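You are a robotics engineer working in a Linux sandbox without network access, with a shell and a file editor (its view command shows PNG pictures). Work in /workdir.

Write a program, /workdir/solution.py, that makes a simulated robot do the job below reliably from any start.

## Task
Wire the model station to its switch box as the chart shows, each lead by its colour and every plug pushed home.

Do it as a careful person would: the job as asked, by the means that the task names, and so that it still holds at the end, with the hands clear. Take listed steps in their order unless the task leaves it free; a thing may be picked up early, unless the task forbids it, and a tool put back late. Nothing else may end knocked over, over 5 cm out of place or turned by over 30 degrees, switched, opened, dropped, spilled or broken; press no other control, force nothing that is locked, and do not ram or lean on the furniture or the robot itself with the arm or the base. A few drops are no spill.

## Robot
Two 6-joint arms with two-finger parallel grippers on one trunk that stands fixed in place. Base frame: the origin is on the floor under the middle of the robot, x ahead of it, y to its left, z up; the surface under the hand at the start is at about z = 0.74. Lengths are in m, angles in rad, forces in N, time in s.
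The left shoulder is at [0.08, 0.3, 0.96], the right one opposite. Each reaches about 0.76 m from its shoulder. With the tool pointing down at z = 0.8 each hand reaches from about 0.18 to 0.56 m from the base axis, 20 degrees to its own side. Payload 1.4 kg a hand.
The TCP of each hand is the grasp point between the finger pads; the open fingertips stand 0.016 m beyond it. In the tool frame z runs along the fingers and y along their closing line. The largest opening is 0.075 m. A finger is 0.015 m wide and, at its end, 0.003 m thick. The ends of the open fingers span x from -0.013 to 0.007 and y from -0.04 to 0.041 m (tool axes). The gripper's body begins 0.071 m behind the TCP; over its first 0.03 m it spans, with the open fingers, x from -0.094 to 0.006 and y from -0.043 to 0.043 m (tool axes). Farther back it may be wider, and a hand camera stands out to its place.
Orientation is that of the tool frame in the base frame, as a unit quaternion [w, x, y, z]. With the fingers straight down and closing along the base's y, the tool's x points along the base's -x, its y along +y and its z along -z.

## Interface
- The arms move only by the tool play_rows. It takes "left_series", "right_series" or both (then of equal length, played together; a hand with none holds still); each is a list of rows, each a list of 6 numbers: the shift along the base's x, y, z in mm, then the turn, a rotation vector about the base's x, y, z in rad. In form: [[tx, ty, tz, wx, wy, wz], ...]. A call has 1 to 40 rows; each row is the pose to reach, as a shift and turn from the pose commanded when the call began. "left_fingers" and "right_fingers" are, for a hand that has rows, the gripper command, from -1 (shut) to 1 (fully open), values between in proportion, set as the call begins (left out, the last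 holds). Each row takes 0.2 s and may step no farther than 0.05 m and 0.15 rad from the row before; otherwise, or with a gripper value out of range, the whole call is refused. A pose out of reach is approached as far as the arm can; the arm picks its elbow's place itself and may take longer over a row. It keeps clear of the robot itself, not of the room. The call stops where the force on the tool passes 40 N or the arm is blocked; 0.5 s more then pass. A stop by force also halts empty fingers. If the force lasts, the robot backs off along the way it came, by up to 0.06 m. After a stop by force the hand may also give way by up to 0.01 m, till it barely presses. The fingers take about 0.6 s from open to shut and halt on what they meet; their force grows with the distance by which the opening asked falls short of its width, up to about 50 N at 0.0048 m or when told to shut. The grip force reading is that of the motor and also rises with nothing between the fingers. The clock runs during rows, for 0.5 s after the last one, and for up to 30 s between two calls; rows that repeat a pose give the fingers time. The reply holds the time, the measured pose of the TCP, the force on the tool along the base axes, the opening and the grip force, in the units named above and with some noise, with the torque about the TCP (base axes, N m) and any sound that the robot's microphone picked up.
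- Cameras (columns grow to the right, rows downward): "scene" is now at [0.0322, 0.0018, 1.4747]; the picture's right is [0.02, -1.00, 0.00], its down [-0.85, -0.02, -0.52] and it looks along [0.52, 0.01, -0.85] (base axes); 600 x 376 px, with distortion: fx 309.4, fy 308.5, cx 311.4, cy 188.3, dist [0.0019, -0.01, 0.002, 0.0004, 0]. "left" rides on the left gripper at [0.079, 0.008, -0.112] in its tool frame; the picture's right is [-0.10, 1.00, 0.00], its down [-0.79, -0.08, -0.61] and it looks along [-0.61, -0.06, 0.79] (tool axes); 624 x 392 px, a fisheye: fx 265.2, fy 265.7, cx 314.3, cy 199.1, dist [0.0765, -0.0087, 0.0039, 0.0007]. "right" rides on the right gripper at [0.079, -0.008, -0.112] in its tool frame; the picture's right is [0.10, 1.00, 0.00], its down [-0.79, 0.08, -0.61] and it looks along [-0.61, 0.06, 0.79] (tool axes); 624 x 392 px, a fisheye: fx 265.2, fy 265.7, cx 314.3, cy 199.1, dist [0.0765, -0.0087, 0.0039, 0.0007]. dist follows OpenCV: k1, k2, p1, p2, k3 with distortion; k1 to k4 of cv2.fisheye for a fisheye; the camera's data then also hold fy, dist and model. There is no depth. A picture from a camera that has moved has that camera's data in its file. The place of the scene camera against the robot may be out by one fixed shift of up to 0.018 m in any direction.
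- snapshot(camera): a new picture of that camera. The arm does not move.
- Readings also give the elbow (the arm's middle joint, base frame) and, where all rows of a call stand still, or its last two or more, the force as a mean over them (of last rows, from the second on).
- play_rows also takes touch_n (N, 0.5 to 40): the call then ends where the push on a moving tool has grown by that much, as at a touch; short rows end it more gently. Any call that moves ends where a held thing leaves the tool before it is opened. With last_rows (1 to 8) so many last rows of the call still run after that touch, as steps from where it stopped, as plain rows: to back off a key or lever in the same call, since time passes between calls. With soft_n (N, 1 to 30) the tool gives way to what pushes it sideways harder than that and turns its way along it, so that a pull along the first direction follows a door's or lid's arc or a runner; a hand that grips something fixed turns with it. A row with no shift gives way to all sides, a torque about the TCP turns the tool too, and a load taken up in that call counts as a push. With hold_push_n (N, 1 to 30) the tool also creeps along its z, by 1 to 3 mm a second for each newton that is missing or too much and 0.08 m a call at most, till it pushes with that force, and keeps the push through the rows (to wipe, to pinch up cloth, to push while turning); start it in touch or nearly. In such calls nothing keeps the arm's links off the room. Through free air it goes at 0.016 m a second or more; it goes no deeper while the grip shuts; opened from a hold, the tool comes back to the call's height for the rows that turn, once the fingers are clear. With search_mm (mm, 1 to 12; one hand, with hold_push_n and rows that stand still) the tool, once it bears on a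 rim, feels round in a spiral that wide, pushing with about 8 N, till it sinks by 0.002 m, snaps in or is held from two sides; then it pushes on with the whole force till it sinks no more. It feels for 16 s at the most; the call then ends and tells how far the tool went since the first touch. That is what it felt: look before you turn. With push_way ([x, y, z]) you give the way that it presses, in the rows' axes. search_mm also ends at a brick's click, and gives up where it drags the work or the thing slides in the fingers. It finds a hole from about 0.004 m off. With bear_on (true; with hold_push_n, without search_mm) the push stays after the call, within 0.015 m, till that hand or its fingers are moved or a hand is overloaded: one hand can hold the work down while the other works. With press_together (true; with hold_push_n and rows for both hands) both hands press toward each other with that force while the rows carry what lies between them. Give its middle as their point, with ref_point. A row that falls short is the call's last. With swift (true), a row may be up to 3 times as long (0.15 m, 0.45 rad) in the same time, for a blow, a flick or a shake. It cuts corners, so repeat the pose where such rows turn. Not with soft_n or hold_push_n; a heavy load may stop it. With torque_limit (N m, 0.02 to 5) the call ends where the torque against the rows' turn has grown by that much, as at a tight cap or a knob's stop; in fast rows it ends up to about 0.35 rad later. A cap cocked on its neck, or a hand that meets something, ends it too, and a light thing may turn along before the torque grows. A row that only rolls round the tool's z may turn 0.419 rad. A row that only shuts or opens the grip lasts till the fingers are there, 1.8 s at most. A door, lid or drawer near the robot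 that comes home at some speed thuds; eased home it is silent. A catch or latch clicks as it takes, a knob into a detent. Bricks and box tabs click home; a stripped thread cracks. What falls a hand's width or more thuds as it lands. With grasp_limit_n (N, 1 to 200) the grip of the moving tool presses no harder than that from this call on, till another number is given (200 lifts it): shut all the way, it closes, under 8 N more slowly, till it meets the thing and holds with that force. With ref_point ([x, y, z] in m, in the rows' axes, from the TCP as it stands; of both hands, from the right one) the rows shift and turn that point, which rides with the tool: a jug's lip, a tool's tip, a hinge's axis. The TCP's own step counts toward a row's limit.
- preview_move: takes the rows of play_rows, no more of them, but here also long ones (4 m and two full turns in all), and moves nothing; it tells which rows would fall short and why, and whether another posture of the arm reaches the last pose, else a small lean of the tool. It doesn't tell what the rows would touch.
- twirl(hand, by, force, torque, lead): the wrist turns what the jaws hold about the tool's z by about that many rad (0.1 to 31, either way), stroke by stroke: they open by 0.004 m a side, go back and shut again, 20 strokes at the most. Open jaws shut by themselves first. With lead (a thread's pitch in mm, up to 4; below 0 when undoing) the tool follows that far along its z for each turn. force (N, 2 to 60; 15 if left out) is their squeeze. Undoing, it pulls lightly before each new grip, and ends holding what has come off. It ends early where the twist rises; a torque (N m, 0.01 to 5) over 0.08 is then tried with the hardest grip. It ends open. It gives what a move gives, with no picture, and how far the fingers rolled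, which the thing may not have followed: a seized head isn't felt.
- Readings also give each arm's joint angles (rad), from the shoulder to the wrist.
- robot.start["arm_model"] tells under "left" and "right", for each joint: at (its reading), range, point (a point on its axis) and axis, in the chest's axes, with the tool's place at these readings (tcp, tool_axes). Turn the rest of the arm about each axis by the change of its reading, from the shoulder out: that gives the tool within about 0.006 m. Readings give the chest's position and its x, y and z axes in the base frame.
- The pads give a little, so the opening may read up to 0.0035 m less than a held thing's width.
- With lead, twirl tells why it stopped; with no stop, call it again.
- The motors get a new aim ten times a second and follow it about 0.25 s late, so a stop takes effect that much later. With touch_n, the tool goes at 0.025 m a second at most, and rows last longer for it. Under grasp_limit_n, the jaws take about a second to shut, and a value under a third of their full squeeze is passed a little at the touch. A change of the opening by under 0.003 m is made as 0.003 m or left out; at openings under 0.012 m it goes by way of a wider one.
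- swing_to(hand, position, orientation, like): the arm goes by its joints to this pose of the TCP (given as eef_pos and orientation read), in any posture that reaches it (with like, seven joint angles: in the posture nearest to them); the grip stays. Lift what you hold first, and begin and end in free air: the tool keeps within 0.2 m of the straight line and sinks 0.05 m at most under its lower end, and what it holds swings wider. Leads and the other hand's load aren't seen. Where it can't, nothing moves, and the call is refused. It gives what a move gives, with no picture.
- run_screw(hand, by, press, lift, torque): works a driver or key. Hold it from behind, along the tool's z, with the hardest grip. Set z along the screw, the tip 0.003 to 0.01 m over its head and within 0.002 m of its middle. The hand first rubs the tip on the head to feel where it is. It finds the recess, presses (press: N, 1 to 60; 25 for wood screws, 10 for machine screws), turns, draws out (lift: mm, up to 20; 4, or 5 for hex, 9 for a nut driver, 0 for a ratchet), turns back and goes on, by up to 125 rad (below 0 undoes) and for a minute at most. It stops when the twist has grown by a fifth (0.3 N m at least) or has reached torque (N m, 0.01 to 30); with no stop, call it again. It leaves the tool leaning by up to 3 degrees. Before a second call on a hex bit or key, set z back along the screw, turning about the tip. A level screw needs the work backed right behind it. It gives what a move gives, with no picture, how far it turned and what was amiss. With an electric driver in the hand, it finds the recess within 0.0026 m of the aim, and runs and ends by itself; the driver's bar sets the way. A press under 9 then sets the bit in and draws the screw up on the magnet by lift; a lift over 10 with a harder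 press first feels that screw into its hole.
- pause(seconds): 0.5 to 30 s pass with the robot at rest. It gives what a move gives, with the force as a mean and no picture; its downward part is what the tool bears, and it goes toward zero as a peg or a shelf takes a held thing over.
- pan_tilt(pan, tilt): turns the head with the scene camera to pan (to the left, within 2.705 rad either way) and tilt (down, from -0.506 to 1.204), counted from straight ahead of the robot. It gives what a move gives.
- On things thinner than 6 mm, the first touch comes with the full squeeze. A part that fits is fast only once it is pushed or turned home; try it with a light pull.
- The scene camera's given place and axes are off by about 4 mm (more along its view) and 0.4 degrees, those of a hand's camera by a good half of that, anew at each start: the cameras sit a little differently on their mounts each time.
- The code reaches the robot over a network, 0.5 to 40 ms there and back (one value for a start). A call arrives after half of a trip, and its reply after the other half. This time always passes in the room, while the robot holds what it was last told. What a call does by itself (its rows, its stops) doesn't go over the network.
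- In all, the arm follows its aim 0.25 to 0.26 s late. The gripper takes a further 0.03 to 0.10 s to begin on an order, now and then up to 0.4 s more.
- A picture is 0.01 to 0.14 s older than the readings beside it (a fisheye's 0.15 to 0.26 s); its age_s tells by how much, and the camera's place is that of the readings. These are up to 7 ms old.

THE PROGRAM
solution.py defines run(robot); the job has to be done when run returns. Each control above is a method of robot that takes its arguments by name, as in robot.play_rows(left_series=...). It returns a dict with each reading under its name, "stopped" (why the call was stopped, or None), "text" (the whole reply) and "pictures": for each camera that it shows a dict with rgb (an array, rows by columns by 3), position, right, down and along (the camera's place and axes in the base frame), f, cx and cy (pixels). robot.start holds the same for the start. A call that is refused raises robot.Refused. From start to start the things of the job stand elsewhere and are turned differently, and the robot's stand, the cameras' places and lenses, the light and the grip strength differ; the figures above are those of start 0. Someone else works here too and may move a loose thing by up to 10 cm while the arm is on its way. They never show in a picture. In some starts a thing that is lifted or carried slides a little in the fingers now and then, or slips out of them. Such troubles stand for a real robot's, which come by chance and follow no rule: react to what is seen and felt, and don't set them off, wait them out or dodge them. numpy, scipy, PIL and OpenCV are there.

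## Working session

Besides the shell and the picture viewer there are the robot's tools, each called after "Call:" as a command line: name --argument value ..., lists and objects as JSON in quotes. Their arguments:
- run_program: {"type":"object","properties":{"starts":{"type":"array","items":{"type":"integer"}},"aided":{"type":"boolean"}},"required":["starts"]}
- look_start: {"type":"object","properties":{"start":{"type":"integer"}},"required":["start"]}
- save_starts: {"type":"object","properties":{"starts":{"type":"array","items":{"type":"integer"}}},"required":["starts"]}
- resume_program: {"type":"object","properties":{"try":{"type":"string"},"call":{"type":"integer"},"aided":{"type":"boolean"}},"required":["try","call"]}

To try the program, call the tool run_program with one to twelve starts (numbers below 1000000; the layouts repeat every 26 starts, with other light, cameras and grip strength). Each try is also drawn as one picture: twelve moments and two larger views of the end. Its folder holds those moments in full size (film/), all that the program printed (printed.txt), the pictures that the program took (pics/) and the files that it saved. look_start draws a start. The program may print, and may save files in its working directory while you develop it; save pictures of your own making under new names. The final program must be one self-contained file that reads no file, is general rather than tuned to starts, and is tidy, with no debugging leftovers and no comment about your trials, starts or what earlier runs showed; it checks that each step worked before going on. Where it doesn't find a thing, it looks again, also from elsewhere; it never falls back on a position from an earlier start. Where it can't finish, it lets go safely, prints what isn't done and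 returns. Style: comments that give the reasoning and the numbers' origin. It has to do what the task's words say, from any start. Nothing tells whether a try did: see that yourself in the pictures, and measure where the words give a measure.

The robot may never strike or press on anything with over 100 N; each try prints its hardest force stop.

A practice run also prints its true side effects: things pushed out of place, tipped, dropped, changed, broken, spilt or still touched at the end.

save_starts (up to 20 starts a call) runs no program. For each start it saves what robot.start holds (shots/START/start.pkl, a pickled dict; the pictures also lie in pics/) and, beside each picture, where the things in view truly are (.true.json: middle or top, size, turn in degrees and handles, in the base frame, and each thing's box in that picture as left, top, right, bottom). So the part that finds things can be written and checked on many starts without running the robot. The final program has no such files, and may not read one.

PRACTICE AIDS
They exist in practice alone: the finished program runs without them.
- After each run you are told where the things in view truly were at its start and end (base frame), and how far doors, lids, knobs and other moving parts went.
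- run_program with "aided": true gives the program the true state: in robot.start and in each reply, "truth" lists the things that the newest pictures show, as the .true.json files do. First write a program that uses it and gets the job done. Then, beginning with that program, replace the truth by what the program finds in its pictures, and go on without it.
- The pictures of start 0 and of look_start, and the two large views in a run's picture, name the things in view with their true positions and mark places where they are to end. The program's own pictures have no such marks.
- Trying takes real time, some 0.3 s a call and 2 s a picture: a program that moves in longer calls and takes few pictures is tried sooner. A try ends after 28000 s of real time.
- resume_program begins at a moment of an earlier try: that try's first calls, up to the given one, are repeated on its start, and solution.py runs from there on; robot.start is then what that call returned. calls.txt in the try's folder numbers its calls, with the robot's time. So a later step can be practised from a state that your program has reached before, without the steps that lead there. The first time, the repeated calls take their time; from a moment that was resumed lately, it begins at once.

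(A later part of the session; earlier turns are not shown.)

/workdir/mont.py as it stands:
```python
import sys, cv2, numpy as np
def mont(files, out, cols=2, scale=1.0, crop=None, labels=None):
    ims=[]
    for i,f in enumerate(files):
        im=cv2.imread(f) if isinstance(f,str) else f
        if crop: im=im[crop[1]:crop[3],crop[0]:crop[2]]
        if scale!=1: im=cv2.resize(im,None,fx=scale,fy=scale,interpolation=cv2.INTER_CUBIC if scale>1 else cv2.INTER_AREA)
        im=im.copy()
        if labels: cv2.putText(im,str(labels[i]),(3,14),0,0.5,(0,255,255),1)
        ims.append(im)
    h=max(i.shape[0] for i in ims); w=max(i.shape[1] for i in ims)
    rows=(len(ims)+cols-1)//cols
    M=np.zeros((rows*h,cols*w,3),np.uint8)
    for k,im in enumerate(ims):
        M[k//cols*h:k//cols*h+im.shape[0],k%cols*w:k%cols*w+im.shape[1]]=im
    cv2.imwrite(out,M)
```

```bash
cd /workdir; python3 -c "
import json,pickle,numpy as np
for i in range(26):
    d=pickle.load(open(f'shots/{i}/start.pkl','rb'))
    T={}
    for c in ['scene','left','right']:
        for t in json.load(open(f'shots/{i}/pics/000_{c}.true.json'))['things']:
            if 'plug' in t['name']: T[(t['name'],tuple(t['centre']))]=t
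    s=d['pictures']['scene']
    print(i,'L',d['left_eef_pos'],'R',d['right_eef_pos'],'chest',d['chest position'],d['chest axes'][0],'cam',s['position'],s['f'],d['head pan, tilt'], len(T), 'z',min(k[1][2] for k in T), d['pictures']['left']['f'], d['pictures']['left']['rgb'].shape)
"
```

```text
0 L [0.3054, 0.3004, 1.0301] R [0.2502, -0.1104, 1.031] chest [0.0, -0.0001, 0.96] [1.0, 0.0, 0.0] cam [0.0322 0.0018 1.4747] 309.4 [0.023, 1.023] 10 z 0.746 265.2 (392, 624, 3)
1 L [0.2605, 0.4641, 1.0284] R [0.2639, -0.4611, 1.0294] chest [0.0001, -0.0001, 0.9602] [1.0, 0.0, 0.0] cam [ 3.4800e-02 -6.0000e-04  1.4774e+00] 306.2 [-0.009, 0.991] 10 z 0.746 265.2 (392, 624, 3)
2 L [0.2191, 0.5032, 1.0327] R [0.3971, -0.3005, 0.8828] chest [0.0, 0.0001, 0.9599] [1.0, 0.0, 0.0] cam [0.0416 0.009  1.4856] 316.1 [0.103, 0.892] 10 z 0.746 265.2 (392, 624, 3)
3 L [0.3072, 0.3022, 1.0304] R [0.2727, -0.1916, 1.0313] chest [0.0, -0.0001, 0.9601] [1.0, 0.0004, 0.0] cam [ 0.0285 -0.0037  1.4714] 317.2 [-0.051, 1.068] 10 z 0.746 265.2 (392, 624, 3)
4 L [0.2641, 0.4598, 1.0313] R [0.2604, -0.4643, 1.0339] chest [0.0001, 0.0001, 0.9599] [1.0, 0.0004, 0.0] cam [ 0.0338 -0.0016  1.4763] 282.0 [-0.021, 1.004] 10 z 0.746 265.2 (392, 624, 3)
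5 L [0.2469, 0.4843, 1.0315] R [0.2533, -0.1021, 1.0303] chest [0.0001, 0.0, 0.9601] [1.0, 0.0, 0.0] cam [0.0268 0.0086 1.4702] 321.8 [0.117, 1.082] 10 z 0.746 265.2 (392, 624, 3)
6 L [0.3066, 0.2999, 1.033] R [0.2392, -0.1296, 1.0322] chest [-0.0001, -0.0001, 0.96] [1.0, 0.0, 0.0] cam [2.8000e-02 1.0000e-03 1.4708e+00] 253.4 [0.014, 1.075] 10 z 0.746 265.2 (392, 624, 3)
7 L [0.2494, 0.1089, 1.0319] R [0.2617, -0.462, 1.0296] chest [0.0002, 0.0001, 0.9601] [1.0, 0.0, 0.0] cam [0.0337 0.0177 1.4782] 318.0 [0.218, 0.979] 10 z 0.746 265.2 (392, 624, 3)
8 L [0.3066, 0.3004, 1.0314] R [0.2776, -0.1837, 1.0315] chest [-0.0002, -0.0001, 0.9601] [1.0, 0.0004, 0.0] cam [ 0.0239 -0.0047  1.4675] 303.3 [-0.068, 1.121] 10 z 0.746 265.2 (392, 624, 3)
9 L [0.3961, 0.3012, 0.882] R [0.397, -0.3016, 0.8823] chest [0.0002, 0.0, 0.9599] [1.0, 0.0, 0.0] cam [ 2.6900e-02 -6.0000e-04  1.4699e+00] 265.5 [-0.009, 1.087] 10 z 0.746 265.2 (392, 624, 3)
10 L [0.2163, 0.5048, 1.034] R [0.3999, -0.2993, 0.882] chest [0.0, -0.0001, 0.9599] [1.0, 0.0, 0.0] cam [0.0271 0.0179 1.472 ] 301.5 [0.241, 1.059] 10 z 0.746 265.2 (392, 624, 3)
11 L [0.2595, 0.4661, 1.0302] R [0.3971, -0.3021, 0.8825] chest [-0.0, 0.0001, 0.9599] [1.0, 0.0, 0.0] cam [ 0.0303 -0.0141  1.4741] 267.0 [-0.183, 1.031] 10 z 0.746 265.2 (392, 624, 3)
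12 L [0.2502, 0.1061, 1.0318] R [0.253, -0.1034, 1.0307] chest [-0.0002, -0.0001, 0.96] [1.0, 0.0, 0.0] cam [0.0283 0.0033 1.4711] 261.7 [0.045, 1.072] 10 z 0.746 265.2 (392, 624, 3)
13 L [0.2227, 0.502, 1.0306] R [0.3948, -0.2994, 0.8823] chest [0.0001, -0.0002, 0.9601] [1.0, 0.0, 0.0] cam [0.0242 0.0163 1.4691] 255.1 [0.229, 1.098] 10 z 0.746 265.2 (392, 624, 3)
14 L [0.3051, 0.301, 1.0302] R [0.3146, -0.2384, 1.031] chest [0.0, 0.0, 0.9601] [1.0, 0.0, 0.0] cam [ 0.0224 -0.0158  1.4676] 327.3 [-0.227, 1.119] 10 z 0.746 265.2 (392, 624, 3)
15 L [0.304, 0.2986, 1.0311] R [0.3092, -0.2453, 1.0315] chest [0.0001, 0.0, 0.9601] [1.0, 0.0, 0.0] cam [ 0.0258 -0.0131  1.47  ] 272.8 [-0.182, 1.086] 10 z 0.746 265.2 (392, 624, 3)
16 L [0.2792, 0.182, 1.0322] R [0.393, -0.3022, 0.8832] chest [-0.0001, -0.0, 0.96] [1.0, 0.0, 0.0] cam [0.0263 0.0088 1.4699] 254.6 [0.12, 1.089] 10 z 0.746 265.2 (392, 624, 3)
17 L [0.3056, 0.2999, 1.0316] R [0.2867, -0.1691, 1.0315] chest [0.0001, 0.0, 0.9599] [1.0, 0.0, 0.0] cam [ 0.0303 -0.0114  1.4737] 260.2 [-0.148, 1.037] 10 z 0.746 265.2 (392, 624, 3)
18 L [0.3059, 0.2992, 1.0317] R [0.2917, -0.3138, 1.0321] chest [0.0001, 0.0002, 0.9601] [1.0, 0.0004, 0.0] cam [ 0.0184 -0.0282  1.4677] 249.0 [-0.414, 1.119] 10 z 0.746 265.2 (392, 624, 3)
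19 L [0.3055, 0.2985, 1.0302] R [0.3197, -0.233, 1.0305] chest [0.0, 0.0001, 0.96] [1.0, 0.0, 0.0] cam [ 0.0217 -0.0127  1.4666] 319.7 [-0.185, 1.133] 10 z 0.746 265.2 (392, 624, 3)
20 L [0.3926, 0.2997, 0.8867] R [0.3974, -0.3021, 0.8825] chest [-0.0003, -0.0, 0.96] [1.0, 0.0, 0.0] cam [ 0.042  -0.0147  1.4873] 255.1 [-0.166, 0.874] 10 z 0.746 265.2 (392, 624, 3)
21 L [0.2291, 0.4979, 1.0312] R [0.3928, -0.2998, 0.8827] chest [0.0001, 0.0, 0.9601] [1.0, 0.0, 0.0] cam [0.0451 0.0038 1.49  ] 321.7 [0.042, 0.845] 10 z 0.746 265.2 (392, 624, 3)
22 L [0.2597, 0.465, 1.0291] R [0.3963, -0.3023, 0.8825] chest [-0.0001, 0.0, 0.96] [1.0, 0.0, 0.0] cam [0.0282 0.0096 1.4715] 269.5 [0.129, 1.065] 10 z 0.746 265.2 (392, 624, 3)
23 L [0.2694, 0.4522, 1.0296] R [0.2521, -0.4707, 1.0291] chest [0.0, 0.0001, 0.9601] [1.0, 0.0, 0.0] cam [0.0426 0.0222 1.49  ] 249.8 [0.244, 0.843] 10 z 0.746 265.2 (392, 624, 3)
24 L [0.3964, 0.2996, 0.8821] R [0.3962, -0.3022, 0.882] chest [0.0001, -0.0001, 0.9601] [1.0, 0.0, 0.0] cam [0.0206 0.0115 1.4656] 272.8 [0.171, 1.148] 10 z 0.746 265.2 (392, 624, 3)
25 L [0.3068, 0.2987, 1.0315] R [0.277, -0.1853, 1.0318] chest [-0.0001, -0.0001, 0.96] [1.0, 0.0004, 0.0] cam [ 3.0100e-02 -7.0000e-04  1.4727e+00] 280.3 [-0.009, 1.051] 10 z 0.746 265.2 (392, 624, 3)
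```

View /workdir/runs/003_start4/pics/000_scene.png

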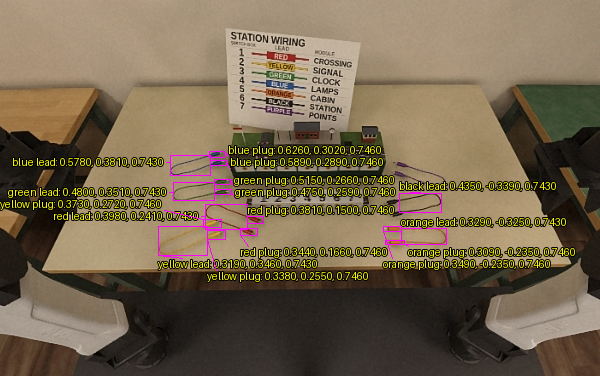

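```bash
cd /workdir; python3 -c "
import json,pickle,numpy as np
for i in range(26):
    T={}
    for c in ['scene','left','right']:
        for t in json.load(open(f'shots/{i}/pics/000_{c}.true.json'))['things']:
            if 'plug' in t['name']: T[(t['name'],tuple(t['centre']))]=t
    print(i,' '.join(f'{k[0][:3]}({k[1][0]:.2f},{k[1][1]:.2f})' for k in T))
"
```

```text
0 red(0.35,0.17) red(0.39,0.17) yel(0.38,0.25) yel(0.41,0.27) gre(0.47,0.27) gre(0.51,0.26) blu(0.58,0.30) blu(0.62,0.30) ora(0.29,-0.26) ora(0.33,-0.27)
1 red(0.29,0.24) red(0.32,0.27) yel(0.41,0.22) yel(0.45,0.23) gre(0.48,0.33) gre(0.52,0.34) blu(0.57,0.30) blu(0.61,0.28) ora(0.35,-0.36) ora(0.38,-0.37)
2 red(0.30,0.33) red(0.34,0.32) yel(0.39,0.42) yel(0.43,0.40) gre(0.42,0.33) gre(0.46,0.33) blu(0.60,0.40) blu(0.64,0.40) ora(0.37,-0.11) ora(0.41,-0.10)
3 red(0.29,0.12) red(0.33,0.14) yel(0.33,0.28) yel(0.37,0.30) gre(0.41,0.17) gre(0.45,0.18) blu(0.57,0.26) blu(0.61,0.28) ora(0.27,-0.28) ora(0.31,-0.27)
4 red(0.34,0.17) red(0.38,0.15) yel(0.34,0.26) yel(0.37,0.27) gre(0.47,0.26) gre(0.52,0.27) blu(0.59,0.29) blu(0.63,0.30) ora(0.31,-0.23) ora(0.35,-0.23)
5 red(0.27,0.33) red(0.31,0.34) yel(0.30,0.26) yel(0.34,0.26) gre(0.43,0.36) gre(0.47,0.38) blu(0.55,0.37) blu(0.59,0.38) ora(0.27,-0.14) ora(0.30,-0.15)
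6 red(0.24,0.27) red(0.28,0.28) yel(0.24,0.19) yel(0.28,0.18) gre(0.34,0.24) gre(0.38,0.23) blu(0.49,0.24) blu(0.53,0.24) ora(0.23,-0.27) ora(0.26,-0.19)
7 red(0.31,0.35) red(0.35,0.34) yel(0.34,0.23) yel(0.37,0.25) gre(0.48,0.33) gre(0.51,0.35) blu(0.60,0.31) ora(0.28,-0.19) ora(0.31,-0.20) bla(0.41,-0.25)
8 red(0.20,0.14) red(0.23,0.15) yel(0.24,0.21) yel(0.28,0.22) gre(0.32,0.19) gre(0.36,0.18) blu(0.50,0.26) blu(0.54,0.26) ora(0.18,-0.32) ora(0.22,-0.32)
9 red(0.29,0.38) red(0.32,0.36) yel(0.23,0.27) yel(0.27,0.26) gre(0.41,0.24) gre(0.45,0.24) blu(0.59,0.33) blu(0.62,0.32) ora(0.27,-0.20) ora(0.30,-0.21)
10 red(0.28,0.43) red(0.32,0.43) yel(0.40,0.44) yel(0.44,0.42) gre(0.49,0.41) gre(0.53,0.40) blu(0.67,0.41) blu(0.71,0.41) ora(0.40,-0.30) ora(0.44,-0.29)
11 red(0.39,0.22) red(0.42,0.23) yel(0.41,0.35) yel(0.44,0.35) gre(0.48,0.26) gre(0.52,0.26) blu(0.56,0.34) blu(0.60,0.32) ora(0.32,-0.32) ora(0.35,-0.34)
12 red(0.23,0.18) red(0.27,0.17) yel(0.24,0.28) yel(0.28,0.27) gre(0.35,0.27) gre(0.39,0.25) blu(0.54,0.30) blu(0.57,0.32) ora(0.38,-0.22) ora(0.42,-0.22)
13 red(0.30,0.29) red(0.33,0.27) yel(0.35,0.37) yel(0.39,0.39) gre(0.46,0.37) gre(0.50,0.39) blu(0.68,0.39) blu(0.71,0.39) ora(0.29,-0.14) ora(0.33,-0.15)
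14 red(0.23,0.14) red(0.27,0.15) yel(0.35,0.12) yel(0.39,0.14) gre(0.44,0.22) gre(0.48,0.21) blu(0.56,0.24) blu(0.59,0.23) ora(0.23,-0.28) ora(0.27,-0.29)
15 red(0.24,0.11) red(0.28,0.11) yel(0.31,0.18) yel(0.35,0.21) gre(0.40,0.18) gre(0.44,0.20) blu(0.50,0.27) blu(0.54,0.29) ora(0.25,-0.24) ora(0.29,-0.26)
16 red(0.19,0.36) red(0.23,0.37) yel(0.30,0.30) yel(0.33,0.32) gre(0.38,0.35) gre(0.41,0.34) ora(0.20,-0.15) ora(0.24,-0.15) bla(0.31,-0.29) bla(0.35,-0.30)
17 red(0.32,0.24) red(0.35,0.24) yel(0.28,0.13) yel(0.32,0.12) gre(0.40,0.20) gre(0.44,0.20) blu(0.63,0.27) blu(0.67,0.29) ora(0.29,-0.35) ora(0.32,-0.33)
18 red(0.27,0.07) red(0.31,0.07) yel(0.35,0.14) yel(0.39,0.13) gre(0.43,0.10) gre(0.46,0.07) blu(0.63,0.12) blu(0.67,0.13) ora(0.29,-0.38) ora(0.34,-0.37)
19 red(0.20,0.17) red(0.23,0.16) yel(0.31,0.30) yel(0.34,0.29) gre(0.29,0.21) gre(0.32,0.20) blu(0.44,0.27) blu(0.48,0.27) ora(0.24,-0.42) ora(0.28,-0.41)
20 red(0.34,0.16) red(0.37,0.13) yel(0.39,0.28) yel(0.43,0.29) gre(0.48,0.28) gre(0.51,0.29) blu(0.64,0.28) blu(0.68,0.27) ora(0.29,-0.32) ora(0.33,-0.33)
21 red(0.37,0.41) red(0.40,0.39) yel(0.46,0.40) yel(0.50,0.40) gre(0.42,0.31) gre(0.46,0.30) blu(0.65,0.43) blu(0.69,0.45) ora(0.40,-0.10) ora(0.44,-0.10)
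22 red(0.32,0.37) red(0.36,0.35) yel(0.39,0.27) yel(0.43,0.28) gre(0.48,0.34) gre(0.52,0.32) blu(0.66,0.29) blu(0.70,0.30) ora(0.33,-0.26) ora(0.36,-0.28)
23 red(0.30,0.20) red(0.34,0.19) yel(0.43,0.23) yel(0.47,0.22) gre(0.49,0.30) gre(0.53,0.30) blu(0.63,0.34) blu(0.67,0.34) ora(0.34,-0.23) ora(0.38,-0.23)
24 red(0.33,0.18) red(0.37,0.17) yel(0.40,0.33) yel(0.43,0.33) gre(0.48,0.26) gre(0.52,0.26) blu(0.64,0.29) blu(0.68,0.28) ora(0.34,-0.20) ora(0.38,-0.21)
25 red(0.29,0.15) red(0.33,0.15) yel(0.29,0.23) yel(0.33,0.22) gre(0.44,0.21) gre(0.47,0.23) blu(0.62,0.18) blu(0.67,0.18) ora(0.29,-0.23) ora(0.33,-0.21)
```

```bash
mkdir -p /workdir/src; cd /workdir; cat > src/kin.py <<'E'
import numpy as np
import cv2
from scipy.spatial.transform import Rotation as Rot

def unit(v):
    v = np.asarray(v, float)
    return v / np.linalg.norm(v)

def rotm(rv):
    return cv2.Rodrigues(np.asarray(rv, float).reshape(3, 1))[0]

def rotv(R):
    return Rot.from_matrix(R).as_rotvec()

def tool_axes(yaw, tilt, lean=0.0):
    down = np.diag([-1.0, 1.0, -1.0])
    return rotm([0, 0, yaw]) @ rotm([lean, 0, 0]) @ rotm([0, -tilt, 0]) @ down

class Kin:
    J = [0, 1, 3, 4, 5, 6]
    def __init__(self, model, chest):
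        self.at = np.array(model["at"])[self.J]
        self.lo, self.hi = np.array(model["range"])[self.J].T
        self.point = np.array(model["point"])[self.J] + chest
        self.axis = np.array([unit(model["axis"][j]) for j in self.J])
        self.tcp = np.array(model["tcp"]) + chest
        u, _, vt = np.linalg.svd(np.array(model["tool_axes"]).T)
        self.R = u @ vt
    def chain(self, q):
        R, t = np.eye(3), np.zeros(3)
        pts, axs = [], []
        for k in range(6):
            pts.append(R @ self.point[k] + t)
            axs.append(R @ self.axis[k])
            Rk = rotm(self.axis[k] * (q[k] - self.at[k]))
            t = t + R @ (self.point[k] - Rk @ self.point[k])
            R = R @ Rk
        return R @ self.tcp + t, R @ self.R, np.array(pts), np.array(axs)
    def ik(self, p, R, q=None, its=40):
        if q is None:
            b = self.point[0]
            q = np.array([np.arctan2(p[1]-b[1], p[0]-b[0]) * self.axis[0][2], 0.6, 1.4, 0.8, 1.57, 0.0])
        q = np.array(q, float)
        for _ in range(its):
            pp, RR, pts, axs = self.chain(q)
            e = np.r_[p - pp, 0.2 * rotv(R @ RR.T)]
            if np.abs(e).max() < 1e-4:
                break
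            Jm = np.vstack([np.cross(axs, pp - pts).T, 0.2 * axs.T])
            dq = np.linalg.solve(Jm.T @ Jm + 2e-4 * np.eye(6), Jm.T @ e)
            q = q + dq * min(1, 0.5 / np.abs(dq).max())
            q[2] = max(q[2], 0.1)
        margin = min((q - self.lo).min(), (self.hi - q).min())
        return q, np.abs(e).max(), margin
E
cat > t1.py <<'E'
import sys; sys.path.insert(0,'src')
from kin import *
import pickle
d=pickle.load(open('shots/0/start.pkl','rb'))
K=Kin(d['arm_model']['left'],np.array(d['chest position']))
for z in (0.746,0.80):
  for yaw in (0,-45,-90):
    print('z',z,'yaw',yaw,' min tilt for elbow>0.45 and margin>.05')
    for y in (0.4,0.3,0.2,0.1,0,-0.1):
        row=[]
        for x in (0.2,0.3,0.4,0.45,0.5,0.55,0.6,0.65,0.7):
            ok=[]
            for t in range(0,65,5):
                q,e,m=K.ik(np.array([x,y,z]),tool_axes(np.radians(yaw),np.radians(t)))
                if e<1e-3 and m>0.05 and q[2]>0.45: ok.append(t)
            row.append(f'{ok[0]:2d}-{ok[-1]:2d}' if ok else '  -  ')
        print(f'{y:5.1f}',' '.join(row))
E
python3 t1.py
```

```text
z 0.746 yaw 0  min tilt for elbow>0.45 and margin>.05
  0.4  0-25  0-50  0-60  0-60  0-60  5-60 15-60 30-60 40-60
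  0.3  0-15  0-40  0-60  0-60  0-60  5-60 15-60 25-60 40-60
  0.2  0-25  0-50  0-60  0-60  0-60  5-60 15-60 30-60 40-60
  0.1  0-60  0-60  0-60  0-60  0-60 10-60 25-60 35-60 50-60
  0.0  0-60  0-60  0-60  0-60 15-60 25-60 35-60 50-60   -  
 -0.1  0-60  0-60 10-60 20-60 35-60 45-60 60-60   -     -  
z 0.746 yaw -45  min tilt for elbow>0.45 and margin>.05
  0.4  0-40  0-60  0-60  0-60  0-60  0-60 20-60 40-60   -  
  0.3  0-60  0-60  0-60  0-60  0-60  0-60 15-60 30-60 50-60
  0.2  0-20  0-50  0-60  0-60  0-60  5-60 20-60 30-60 50-60
  0.1  0-40  0-55  0-60  0-60  0-60 10-60 25-60 35-60 50-60
  0.0  0-60  0-60  0-60  5-60 15-60 25-60 35-60 45-60   -  
 -0.1  0-60  0-60 10-60 20-60 25-60 35-60 50-60 60-60   -  
z 0.746 yaw -90  min tilt for elbow>0.45 and margin>.05
  0.4  0- 0  0-15  0-25  0-30  0-35  0-35   -     -     -  
  0.3  0-30  0-40  0-50  0-50  0-55  0-55   -     -     -  
  0.2  0-60  0-60  0-60  0-60  0-60  0-60   -     -     -  
  0.1  0-60  0-60  0-60  0-60  0-60 10-60 50-60   -     -  
  0.0  0-60  0-60  0-60  0-60 15-60 35-60   -     -     -  
 -0.1  0-60  0-60 10-60 20-60 35-60 55-60   -     -     -  
z 0.8 yaw 0  min tilt for elbow>0.45 and margin>.05
  0.4  0-35  0-50  0-60  0-60  0-60  5-60 20-60 30-60 40-60
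  0.3  0-20  0-40  0-60  0-60  0-60  5-60 15-60 30-60 40-60
  0.2  0-35  0-50  0-60  0-60  0-60  5-60 20-60 30-60 40-60
  0.1  0-60  0-60  0-60  0-60  0-60 15-60 25-60 35-60 50-60
  0.0  0-60  0-60  0-60  5-60 15-60 25-60 35-60 50-60   -  
 -0.1  0-60  0-60 10-60 25-60 35-60 45-60 55-60   -     -  
z 0.8 yaw -45  min tilt for elbow>0.45 and margin>.05
  0.4  0-40  0-60  0-60  0-60  0-60  0-60 20-60 45-60   -  
  0.3  0-60  0-60  0-60  0-60  0-60  0-60 15-60 35-60 50-60
  0.2  0-30  0-50  0-60  0-60  0-60  5-60 20-60 35-60 50-60
  0.1  0-45  0-60  0-60  0-60  0-60 15-60 25-60 40-60 50-60
  0.0  0-60  0-60  0-60  5-60 15-60 25-60 35-60 45-60 60-60
 -0.1  0-60  0-60 10-60 20-60 30-60 40-60 50-60 60-60   -  
z 0.8 yaw -90  min tilt for elbow>0.45 and margin>.05
  0.4  0- 0  0-15  0-25  0-30  0-35  0-30   -     -     -  
  0.3  0-30  0-40  0-50  0-50  0-55  0-50   -     -     -  
  0.2  0-60  0-60  0-60  0-60  0-60  0-60   -     -     -  
  0.1  0-55  0-60  0-60  0-60  0-60 15-60 55-60   -     -  
  0.0  0-60  0-60  0-60  0-60 15-60 35-60   -     -     -  
 -0.1  0-60  0-60 10-60 25-60 35-60 55-60   -     -     -  
```

```bash
cd /workdir; cat > src/exp1.py <<'E'
import pickle, time
from scipy.spatial.transform import Slerp
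LOG=[]
def pose(r,h):
    w,x,y,z=r[h+'_orientation']
    return np.array(r[h+'_eef_pos'],float),Rot.from_quat([x,y,z,w]).as_matrix()
class A:
    def __init__(s,robot,h):
        s.robot=robot; s.h=h; s.r=robot.start
        s.p,s.R=pose(s.r,h)
    def go(s,p,R,step=0.03,hold=1,**k):
        d=np.array(p)-s.p; w=rotv(R@s.R.T)
        n=max(1,int(np.ceil(max(np.linalg.norm(d)/step,np.linalg.norm(w)/0.12))))
        rows=[[float(v) for v in np.r_[d*1000,w]*min(1,(i+1)/n)] for i in range(n+hold)]
        t=time.time()
        s.r=s.robot.play_rows(**{s.h+'_series':rows},**k)
        s.p,s.R=np.array(p,float),R
        pp,RR=pose(s.r,s.h)
        print(s.h,'t',s.r['time_s'],'real %.1f'%(time.time()-t),'err',np.round((pp-s.p)*1000,1),np.round(np.degrees(rotv(RR@R.T)),1),'F',s.r[s.h+'_force'],s.r['stopped'],list(s.r.get('pictures',{})))
        return s.r
    def snap(s,cam=None):
        t=time.time()
        r=s.robot.snapshot(camera=cam or s.h)
        print('snap real %.1f'%(time.time()-t), list(r['pictures']))
        LOG.append(dict(r)); return r
def run(robot):
    L=A(robot,'left'); Rr=A(robot,'right')
    rad=np.radians
    r=L.go([0.30,0.2,0.95],tool_axes(0,0)); print(r['text'])
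    r=L.snap(); print(r['text'])
    L.go([0.38,0.05,0.90],tool_axes(0,rad(15))); L.snap()
    L.go([0.38,0.05,0.82],tool_axes(0,rad(25))); L.snap(); L.snap('scene')
    L.go([0.36,0.0,0.79],tool_axes(0,rad(30)),left_fingers=-0.68); L.snap()
    L.go([0.36,0.05,0.87],tool_axes(0,rad(30))); L.snap()
    L.go([0.50,0.10,0.86],tool_axes(0,rad(35))); L.snap()
    L.go([0.50,0.02,0.86],tool_axes(0,rad(35))); L.snap(); L.snap('scene')
    Rr.go([0.42,-0.2,0.88],tool_axes(rad(60),rad(10))); Rr.snap()
    L.go([0.36,0.15,0.87],tool_axes(0,rad(20))); L.snap()
    L.go([0.36,0.17,0.80],tool_axes(rad(-80),rad(25)),left_fingers=1); L.snap(); L.snap('scene')
    pickle.dump(LOG,open('log.pkl','wb'))
E
cat src/kin.py src/exp1.py > solution.py
```

```text
(no output)
```

Call:
run_program --starts '[4]' --aided true

```text
start 4: the program ran to its end; ended at 20 s after 23 calls; force stops 0; side effects: none; picture: runs/004_start4/film.png
truly, at the start (base frame, m): red lead middle [0.398, 0.241, 0.743]; red plug middle [0.344, 0.166, 0.746], turned 150.0 degrees; red plug middle [0.381, 0.15, 0.746], turned -15.0 degrees; yellow lead middle [0.319, 0.346, 0.743]; yellow plug middle [0.338, 0.255, 0.746], turned 29.0 degrees; yellow plug middle [0.373, 0.272, 0.746], turned -162.0 degrees; green lead middle [0.48, 0.351, 0.743]; green plug middle [0.475, 0.259, 0.746], turned -177.0 degrees; green plug middle [0.515, 0.266, 0.746], turned -176.0 degrees; blue lead middle [0.578, 0.381, 0.743]; blue plug middle [0.589, 0.289, 0.746], turned 23.0 degrees; blue plug middle [0.626, 0.302, 0.746], turned 47.0 degrees; orange lead middle [0.329, -0.325, 0.743]; orange plug middle [0.309, -0.235, 0.746], turned 7.0 degrees; orange plug middle [0.349, -0.235, 0.746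], turned 7.0 degrees; black lead middle [0.435, -0.339, 0.743]
truly, at the end (base frame, m): red lead middle [0.398, 0.241, 0.743]; red plug middle [0.344, 0.166, 0.746], turned 150.0 degrees; red plug middle [0.381, 0.15, 0.746], turned -15.0 degrees; yellow lead middle [0.319, 0.346, 0.743]; yellow plug middle [0.338, 0.255, 0.746], turned 29.0 degrees; yellow plug middle [0.373, 0.272, 0.746], turned -162.0 degrees; green lead middle [0.48, 0.351, 0.743]; green plug middle [0.475, 0.259, 0.746], turned -177.0 degrees; green plug middle [0.515, 0.266, 0.746], turned -176.0 degrees; orange lead middle [0.329, -0.325, 0.743]; orange plug middle [0.309, -0.235, 0.746], turned 7.0 degrees; orange plug middle [0.349, -0.235, 0.746], turned 7.0 degrees; black lead middle [0.435, -0.339, 0.743]; black plug middle [0.395, -0.256, 0.746], turned -172.0 degrees; black plug middle [0.434, -0.247, 0.746], turned -178.0 degrees; purple lead middle [0.523, -0.377, 0.743]
left t 2.8 real 1.2 err [-2.7  1.3  0.2] [ 0.   0.3 -0.2] F [-1.2, 0.5, -0.2] None []
time_s: 2.8
left_eef_pos: [0.2973, 0.2013, 0.9502]
left_orientation: [-0.003, 0.002, 1.0, 0.0]
left_force: [-1.2, 0.5, -0.2]
left_ft_torque: [0.0, 0.03, -0.01]
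left_finger_gap: 0.0752
left_grip_force: 0.0
left_joint angles: [0.337, 0.112, 0.0, 1.827, 1.21, 1.569, 0.333]
left_elbow: [0.1071, 0.2841, 1.222]
right_eef_pos: [0.2603, -0.4644, 1.0339]
right_orientation: [0.004, 0.002, 1.0, -0.01]
right_force: [-0.4, 0.7, 0.4]
right_ft_torque: [0.02, 0.02, 0.01]
right_finger_gap: 0.0752
right_grip_force: 0.0
right_joint angles: [-0.586, 0.091, 0.0, 1.515, 1.52, 1.583, -0.583]
right_elbow: [0.096, -0.3242, 1.2231]
left joints allow a turn about the tool's z of: [2.443, -1.745]
chest position: [0.0001, 0.0001, 0.9599]
chest axes: [[1.0, 0.0, 0.0], [0.0, 1.0, 0.0], [0.0, 0.0, 1.0]]
head pan, tilt: [-0.021, 1.004]
snap real 0.7 ['left']
taken
left t 4.7 real 0.9 err [-1.5  1.5 -1.2] [-0.2  0.4 -0.1] F [-2.7, 2.6, -0.6] None []
snap real 0.6 ['left']
left t 6.0 real 0.6 err [ 1.  -0.9  1.7] [-0.7 -0.2 -0.1] F [1.6, -0.7, 0.4] None []
snap real 0.6 ['left']
snap real 0.3 ['scene']
left t 7.4 real 0.6 err [-1.8  2.  -0.6] [ 0.1  0.6 -0.2] F [-1.0, 2.0, 0.2] None []
snap real 0.6 ['left']
left t 8.9 real 0.7 err [ 1.5 -2.5 -2.2] [-0.1 -0.3 -0. ] F [2.8, -5.9, -0.8] None []
snap real 0.6 ['left']
left t 10.7 real 0.8 err [-1.5 -0.8  0.5] [ 0.3 -0.   0.2] F [-3.1, 2.2, 0.5] None []
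snap real 0.5 ['left']
left t 12.0 real 0.6 err [-0.4 -0.7  0.7] [-0.2 -0.2 -0.2] F [-6.5, 7.8, -0.9] None []
snap real 0.6 ['left']
snap real 0.3 ['scene']
right t 15.2 real 1.4 err [-2.7 -0.7  0. ] [-0.1  0.3 -0.4] F [-2.7, -0.6, 0.1] None []
snap real 0.7 ['right']
left t 17.3 real 1.0 err [ 3.  -1.4 -1.8] [ 0.2 -0.   0. ] F [3.3, -1.2, -2.9] None []
snap real 0.7 ['left']
left t 20.4 real 1.4 err [-0.1 -0.3  0.1] [ 0.1 -0.2  0.1] F [-1.2, -0.5, -0.1] None []
snap real 0.6 ['left']
snap real 0.3 ['scene']
```

```bash
cd /workdir; ls runs/004_start4 runs/004_start4/pics runs/004_start4/film | head -70; head -5 runs/004_start4/calls.txt; python3 -c "
import pickle
from mont import *
L=pickle.load(open('runs/004_start4/log.pkl','rb'))
print(L[0].keys())
ims=[p['rgb'][...,::-1] for r in L for c,p in r['pictures'].items()]
mont(ims[1:],'v/a.png',3,labels=range(1,20))
"
```

```text
runs/004_start4:
calls.txt
film
film.png
log.pkl
pics
printed.txt
solution.py

runs/004_start4/film:
00_0s.png
01_6s.png
02_6s.png
03_6s.png
04_12s.png
05_12s.png
06_12s.png
07_12s.png
08_17s.png
09_20s.png
10_20s.png
11_20s.png

runs/004_start4/pics:
000_left.json
000_left.png
000_right.json
000_right.png
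000_scene.json
000_scene.png
002_left.json
002_left.png
004_left.json
004_left.png
007_left.json
007_left.png
008_scene.json
008_scene.png
010_left.json
010_left.png
012_left.json
012_left.png
014_left.json
014_left.png
017_left.json
017_left.png
018_scene.json
018_scene.png
020_right.json
020_right.png
023_left.json
023_left.png
025_left.json
025_left.png
026_scene.json
026_scene.png
1 2.8 s play_rows
2 2.8 s snapshot
3 4.7 s play_rows
4 4.7 s snapshot
5 6.0 s play_rows
dict_keys(['stopped', 'text', 'taken', 'truth', 'pictures'])
```

View /workdir/v/a.png

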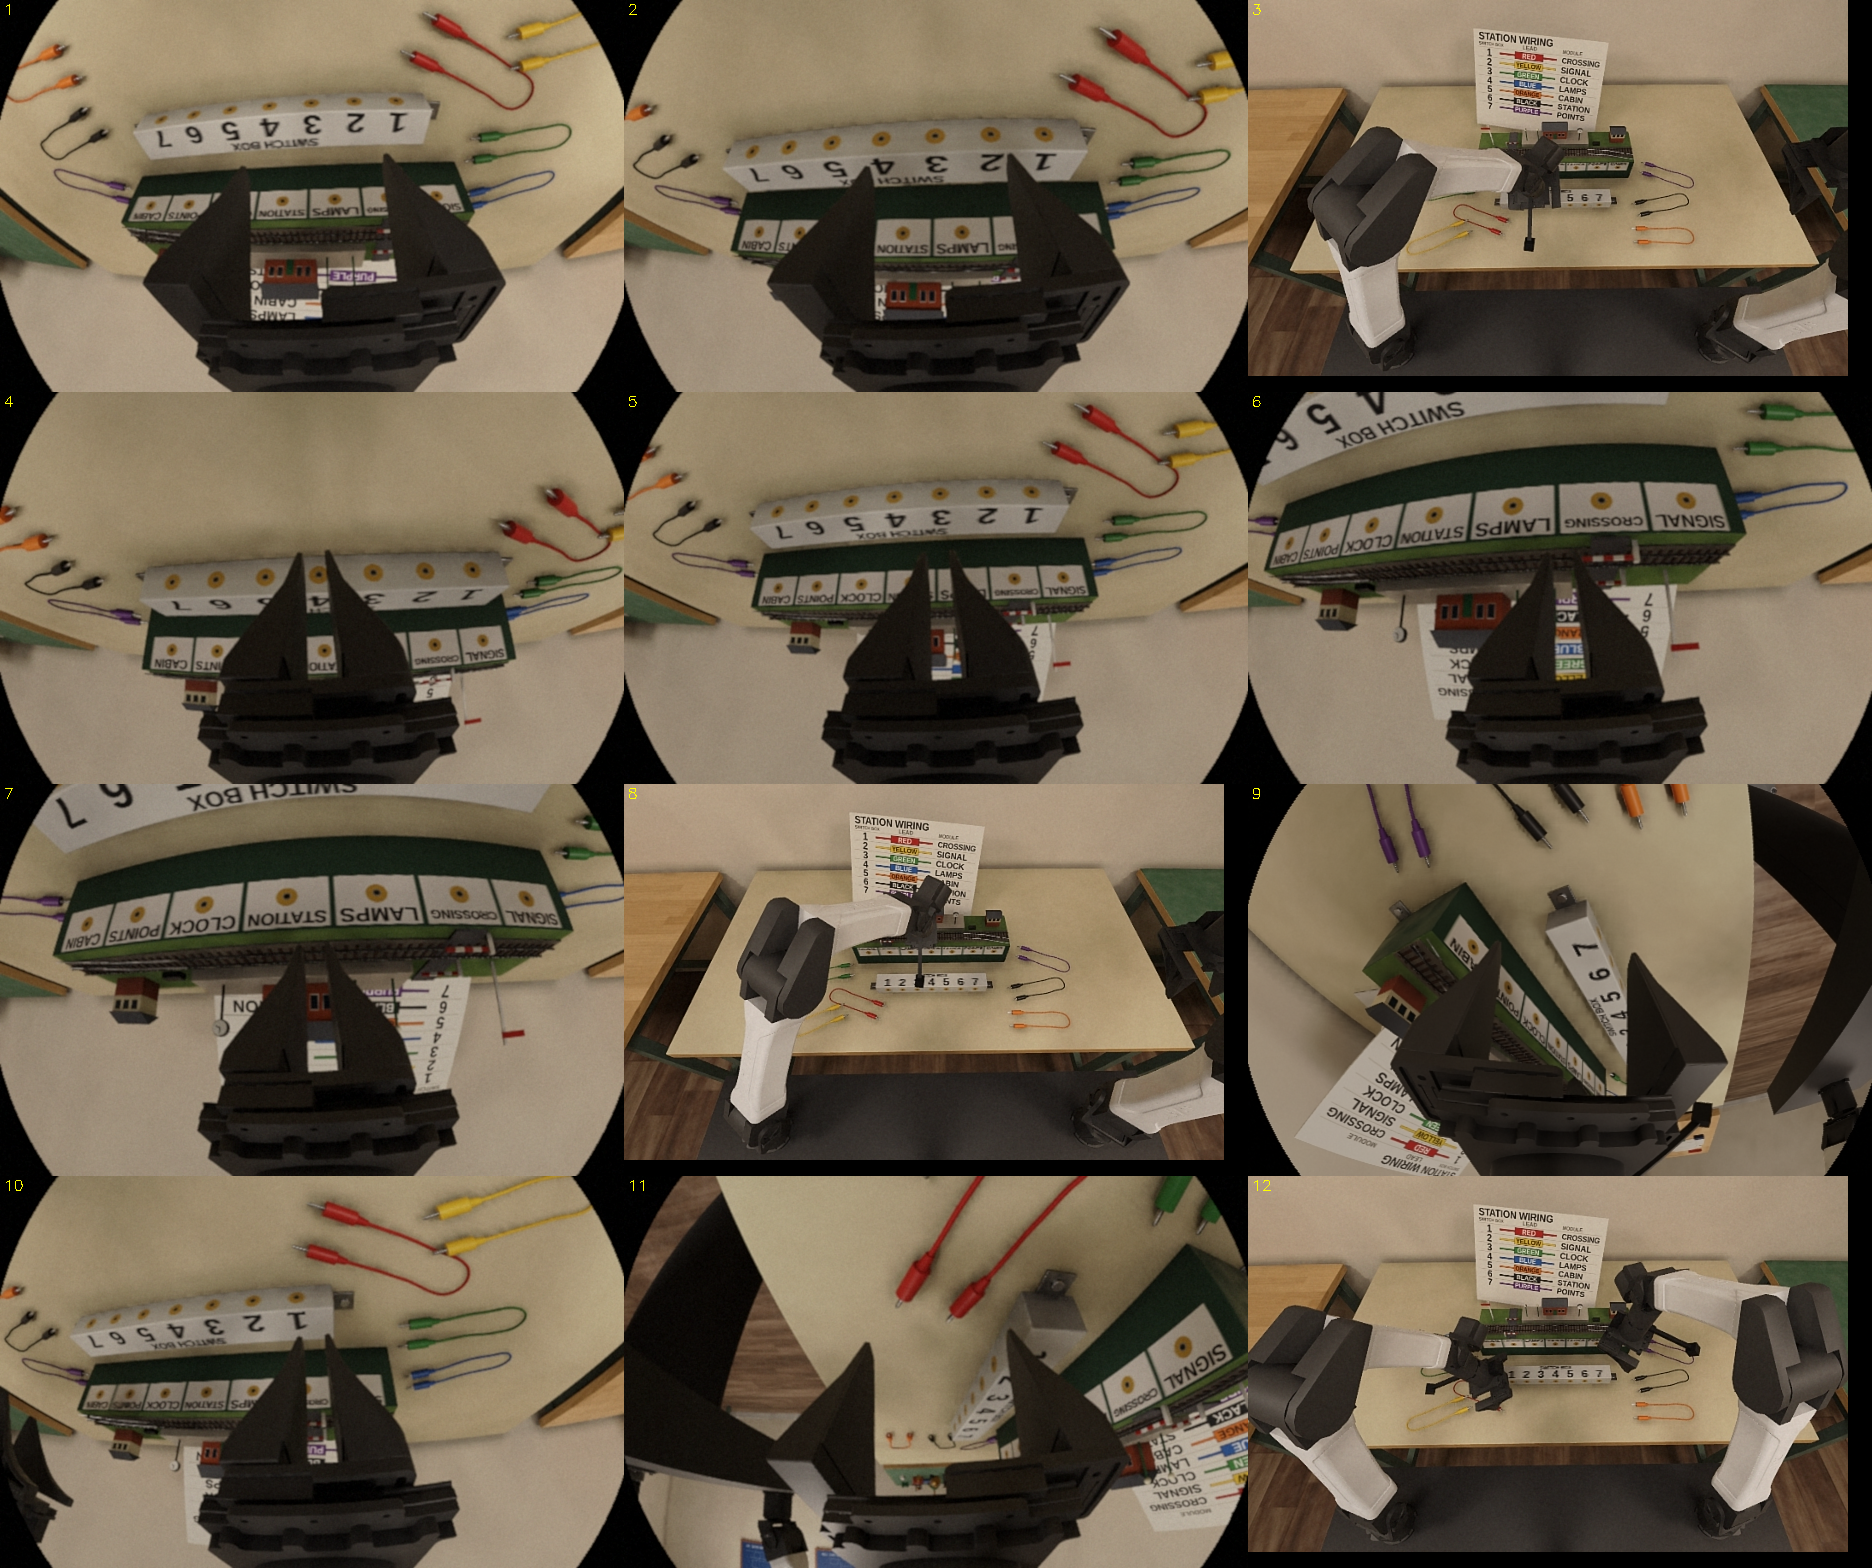

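```bash
cd /workdir; python3 -c "
import pickle
from mont import *
L=pickle.load(open('runs/004_start4/log.pkl','rb'))
ims=[p['rgb'][...,::-1] for r in L for c,p in r['pictures'].items()]
def z(i,c,s): 
    im=ims[i][c[1]:c[3],c[0]:c[2]]
    return cv2.resize(np.clip(im[::-1,::-1]*1.5,0,255).astype(np.uint8),None,fx=s,fy=s,interpolation=cv2.INTER_CUBIC)
mont([z(10,(280,10,420,110),5),z(4,(330,140,470,240),5),z(7,(240,80,380,180),5),z(11,(250,60,390,160),5)],'v/a.png',2)
print(L[-2]['truth'][:3] if isinstance(L[-2]['truth'],list) else L[-2]['truth'])
"
```

```text
[{'name': 'red lead', 'centre': [0.398, 0.241, 0.743], 'corners': [[0.353, 0.187, 0.746], [0.39, 0.171, 0.746], [0.433, 0.285, 0.742], [0.405, 0.297, 0.742]], 'top_z': 0.746}, {'name': 'red plug', 'centre': [0.344, 0.166, 0.746], 'size': [0.012, 0.012, 0.05], 'yaw': 150.0, 'tilt': 90, 'foot_top_z': [0.74, 0.752]}, {'name': 'red plug', 'centre': [0.381, 0.15, 0.746], 'size': [0.012, 0.012, 0.05], 'yaw': -15.0, 'tilt': 90, 'foot_top_z': [0.74, 0.752]}]
```

View /workdir/v/a.png

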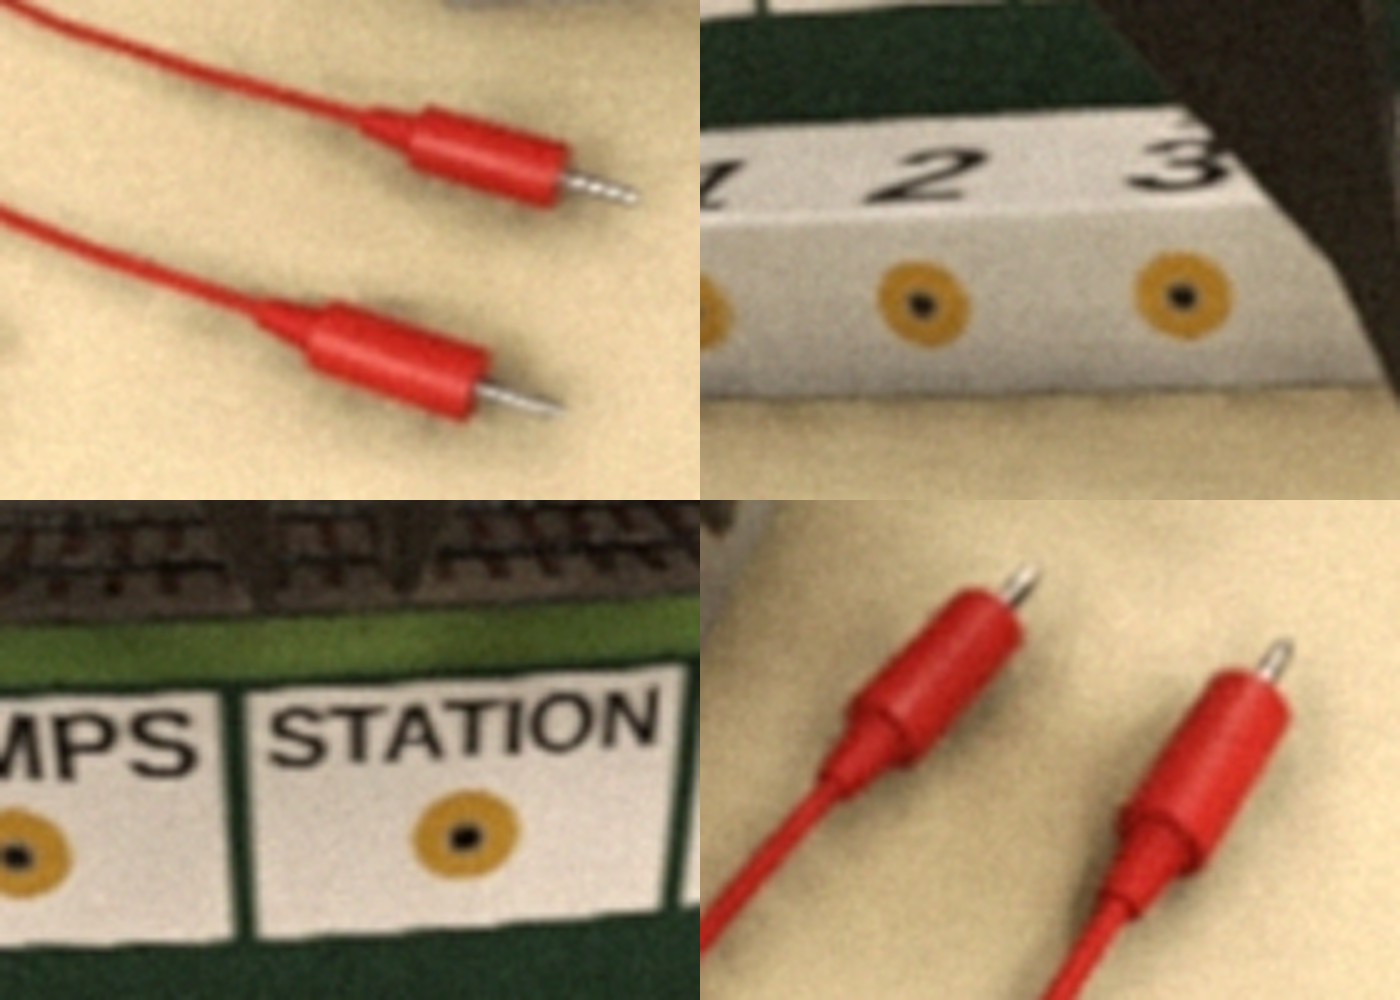

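```bash
cd /workdir
cat > src/exp2.py <<'E'
import pickle, time
LOG=[]
def pose(r,h):
    w,x,y,z=r[h+'_orientation']
    return np.array(r[h+'_eef_pos'],float),Rot.from_quat([x,y,z,w]).as_matrix()
class A:
    def __init__(s,robot,h):
        s.robot=robot; s.h=h; s.r=robot.start
        s.p,s.R=pose(s.r,h)
    def go(s,p,R,step=0.04,hold=2,**k):
        d=np.array(p)-s.p; w=rotv(R@s.R.T)
        n=max(1,int(np.ceil(max(np.linalg.norm(d)/step,np.linalg.norm(w)/0.12))))
        rows=[[float(v) for v in np.r_[d*1000,w]*min(1,(i+1)/n)] for i in range(n+hold)]
        s.r=s.robot.play_rows(**{s.h+'_series':rows},**k)
        s.p,s.R=np.array(p,float),R
        if s.r['stopped']: print(s.r['stopped'])
        return s.r
    def snap(s,cam=None):
        r=s.robot.snapshot(camera=cam or s.h)
        r=dict(r); r['read']=dict(s.r); r['hand']=s.h; r['cmd']=(s.p,s.R)
        LOG.append(r); return r
def run(robot):
    L=A(robot,'left'); Rr=A(robot,'right')
    rad=np.radians
    for a,sg in ((L,1),(Rr,-1)):
        a.go([0.27,0.45*sg,1.0],tool_axes(0,0),**{a.h+'_fingers':-0.7})
    L.snap('scene')
    for a,sg in ((L,1),(Rr,-1)):
        for (x,y,z,yaw,t) in [(.33,.2,.93,-20,0),(.36,.1,.92,0,0),(.40,0,.92,0,10),(.33,0,.87,0,10),(.33,-.05,.86,10,20),(.36,.05,.85,-15,20),(.36,.12,.85,15,20),(.42,.12,.87,0,20),(.44,.0,.88,0,20),(.46,.1,.88,0,30),(.40,.2,.86,-50,15),(.42,.27,.86,-75,15),(.3,.15,.84,-30,25),(.3,.05,.84,0,25),(.3,-.08,.86,30,15),(.36,.1,.92,0,0)]:
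            a.go([x,y*sg,z],tool_axes(rad(yaw*sg),rad(t))); a.snap()
        a.go([0.27,0.45*sg,1.0],tool_axes(0,0))
    # side views of the right fingers
    Rr.go([0.3,-0.06,0.90],tool_axes(0,0)); L.go([0.3,0.05,0.95],tool_axes(rad(-90),rad(5)),left_fingers=1); L.snap()
    pickle.dump((dict(robot.start),LOG),open('log.pkl','wb'))
E
cat src/kin.py src/exp2.py > solution.py
```

```text
(no output)
```

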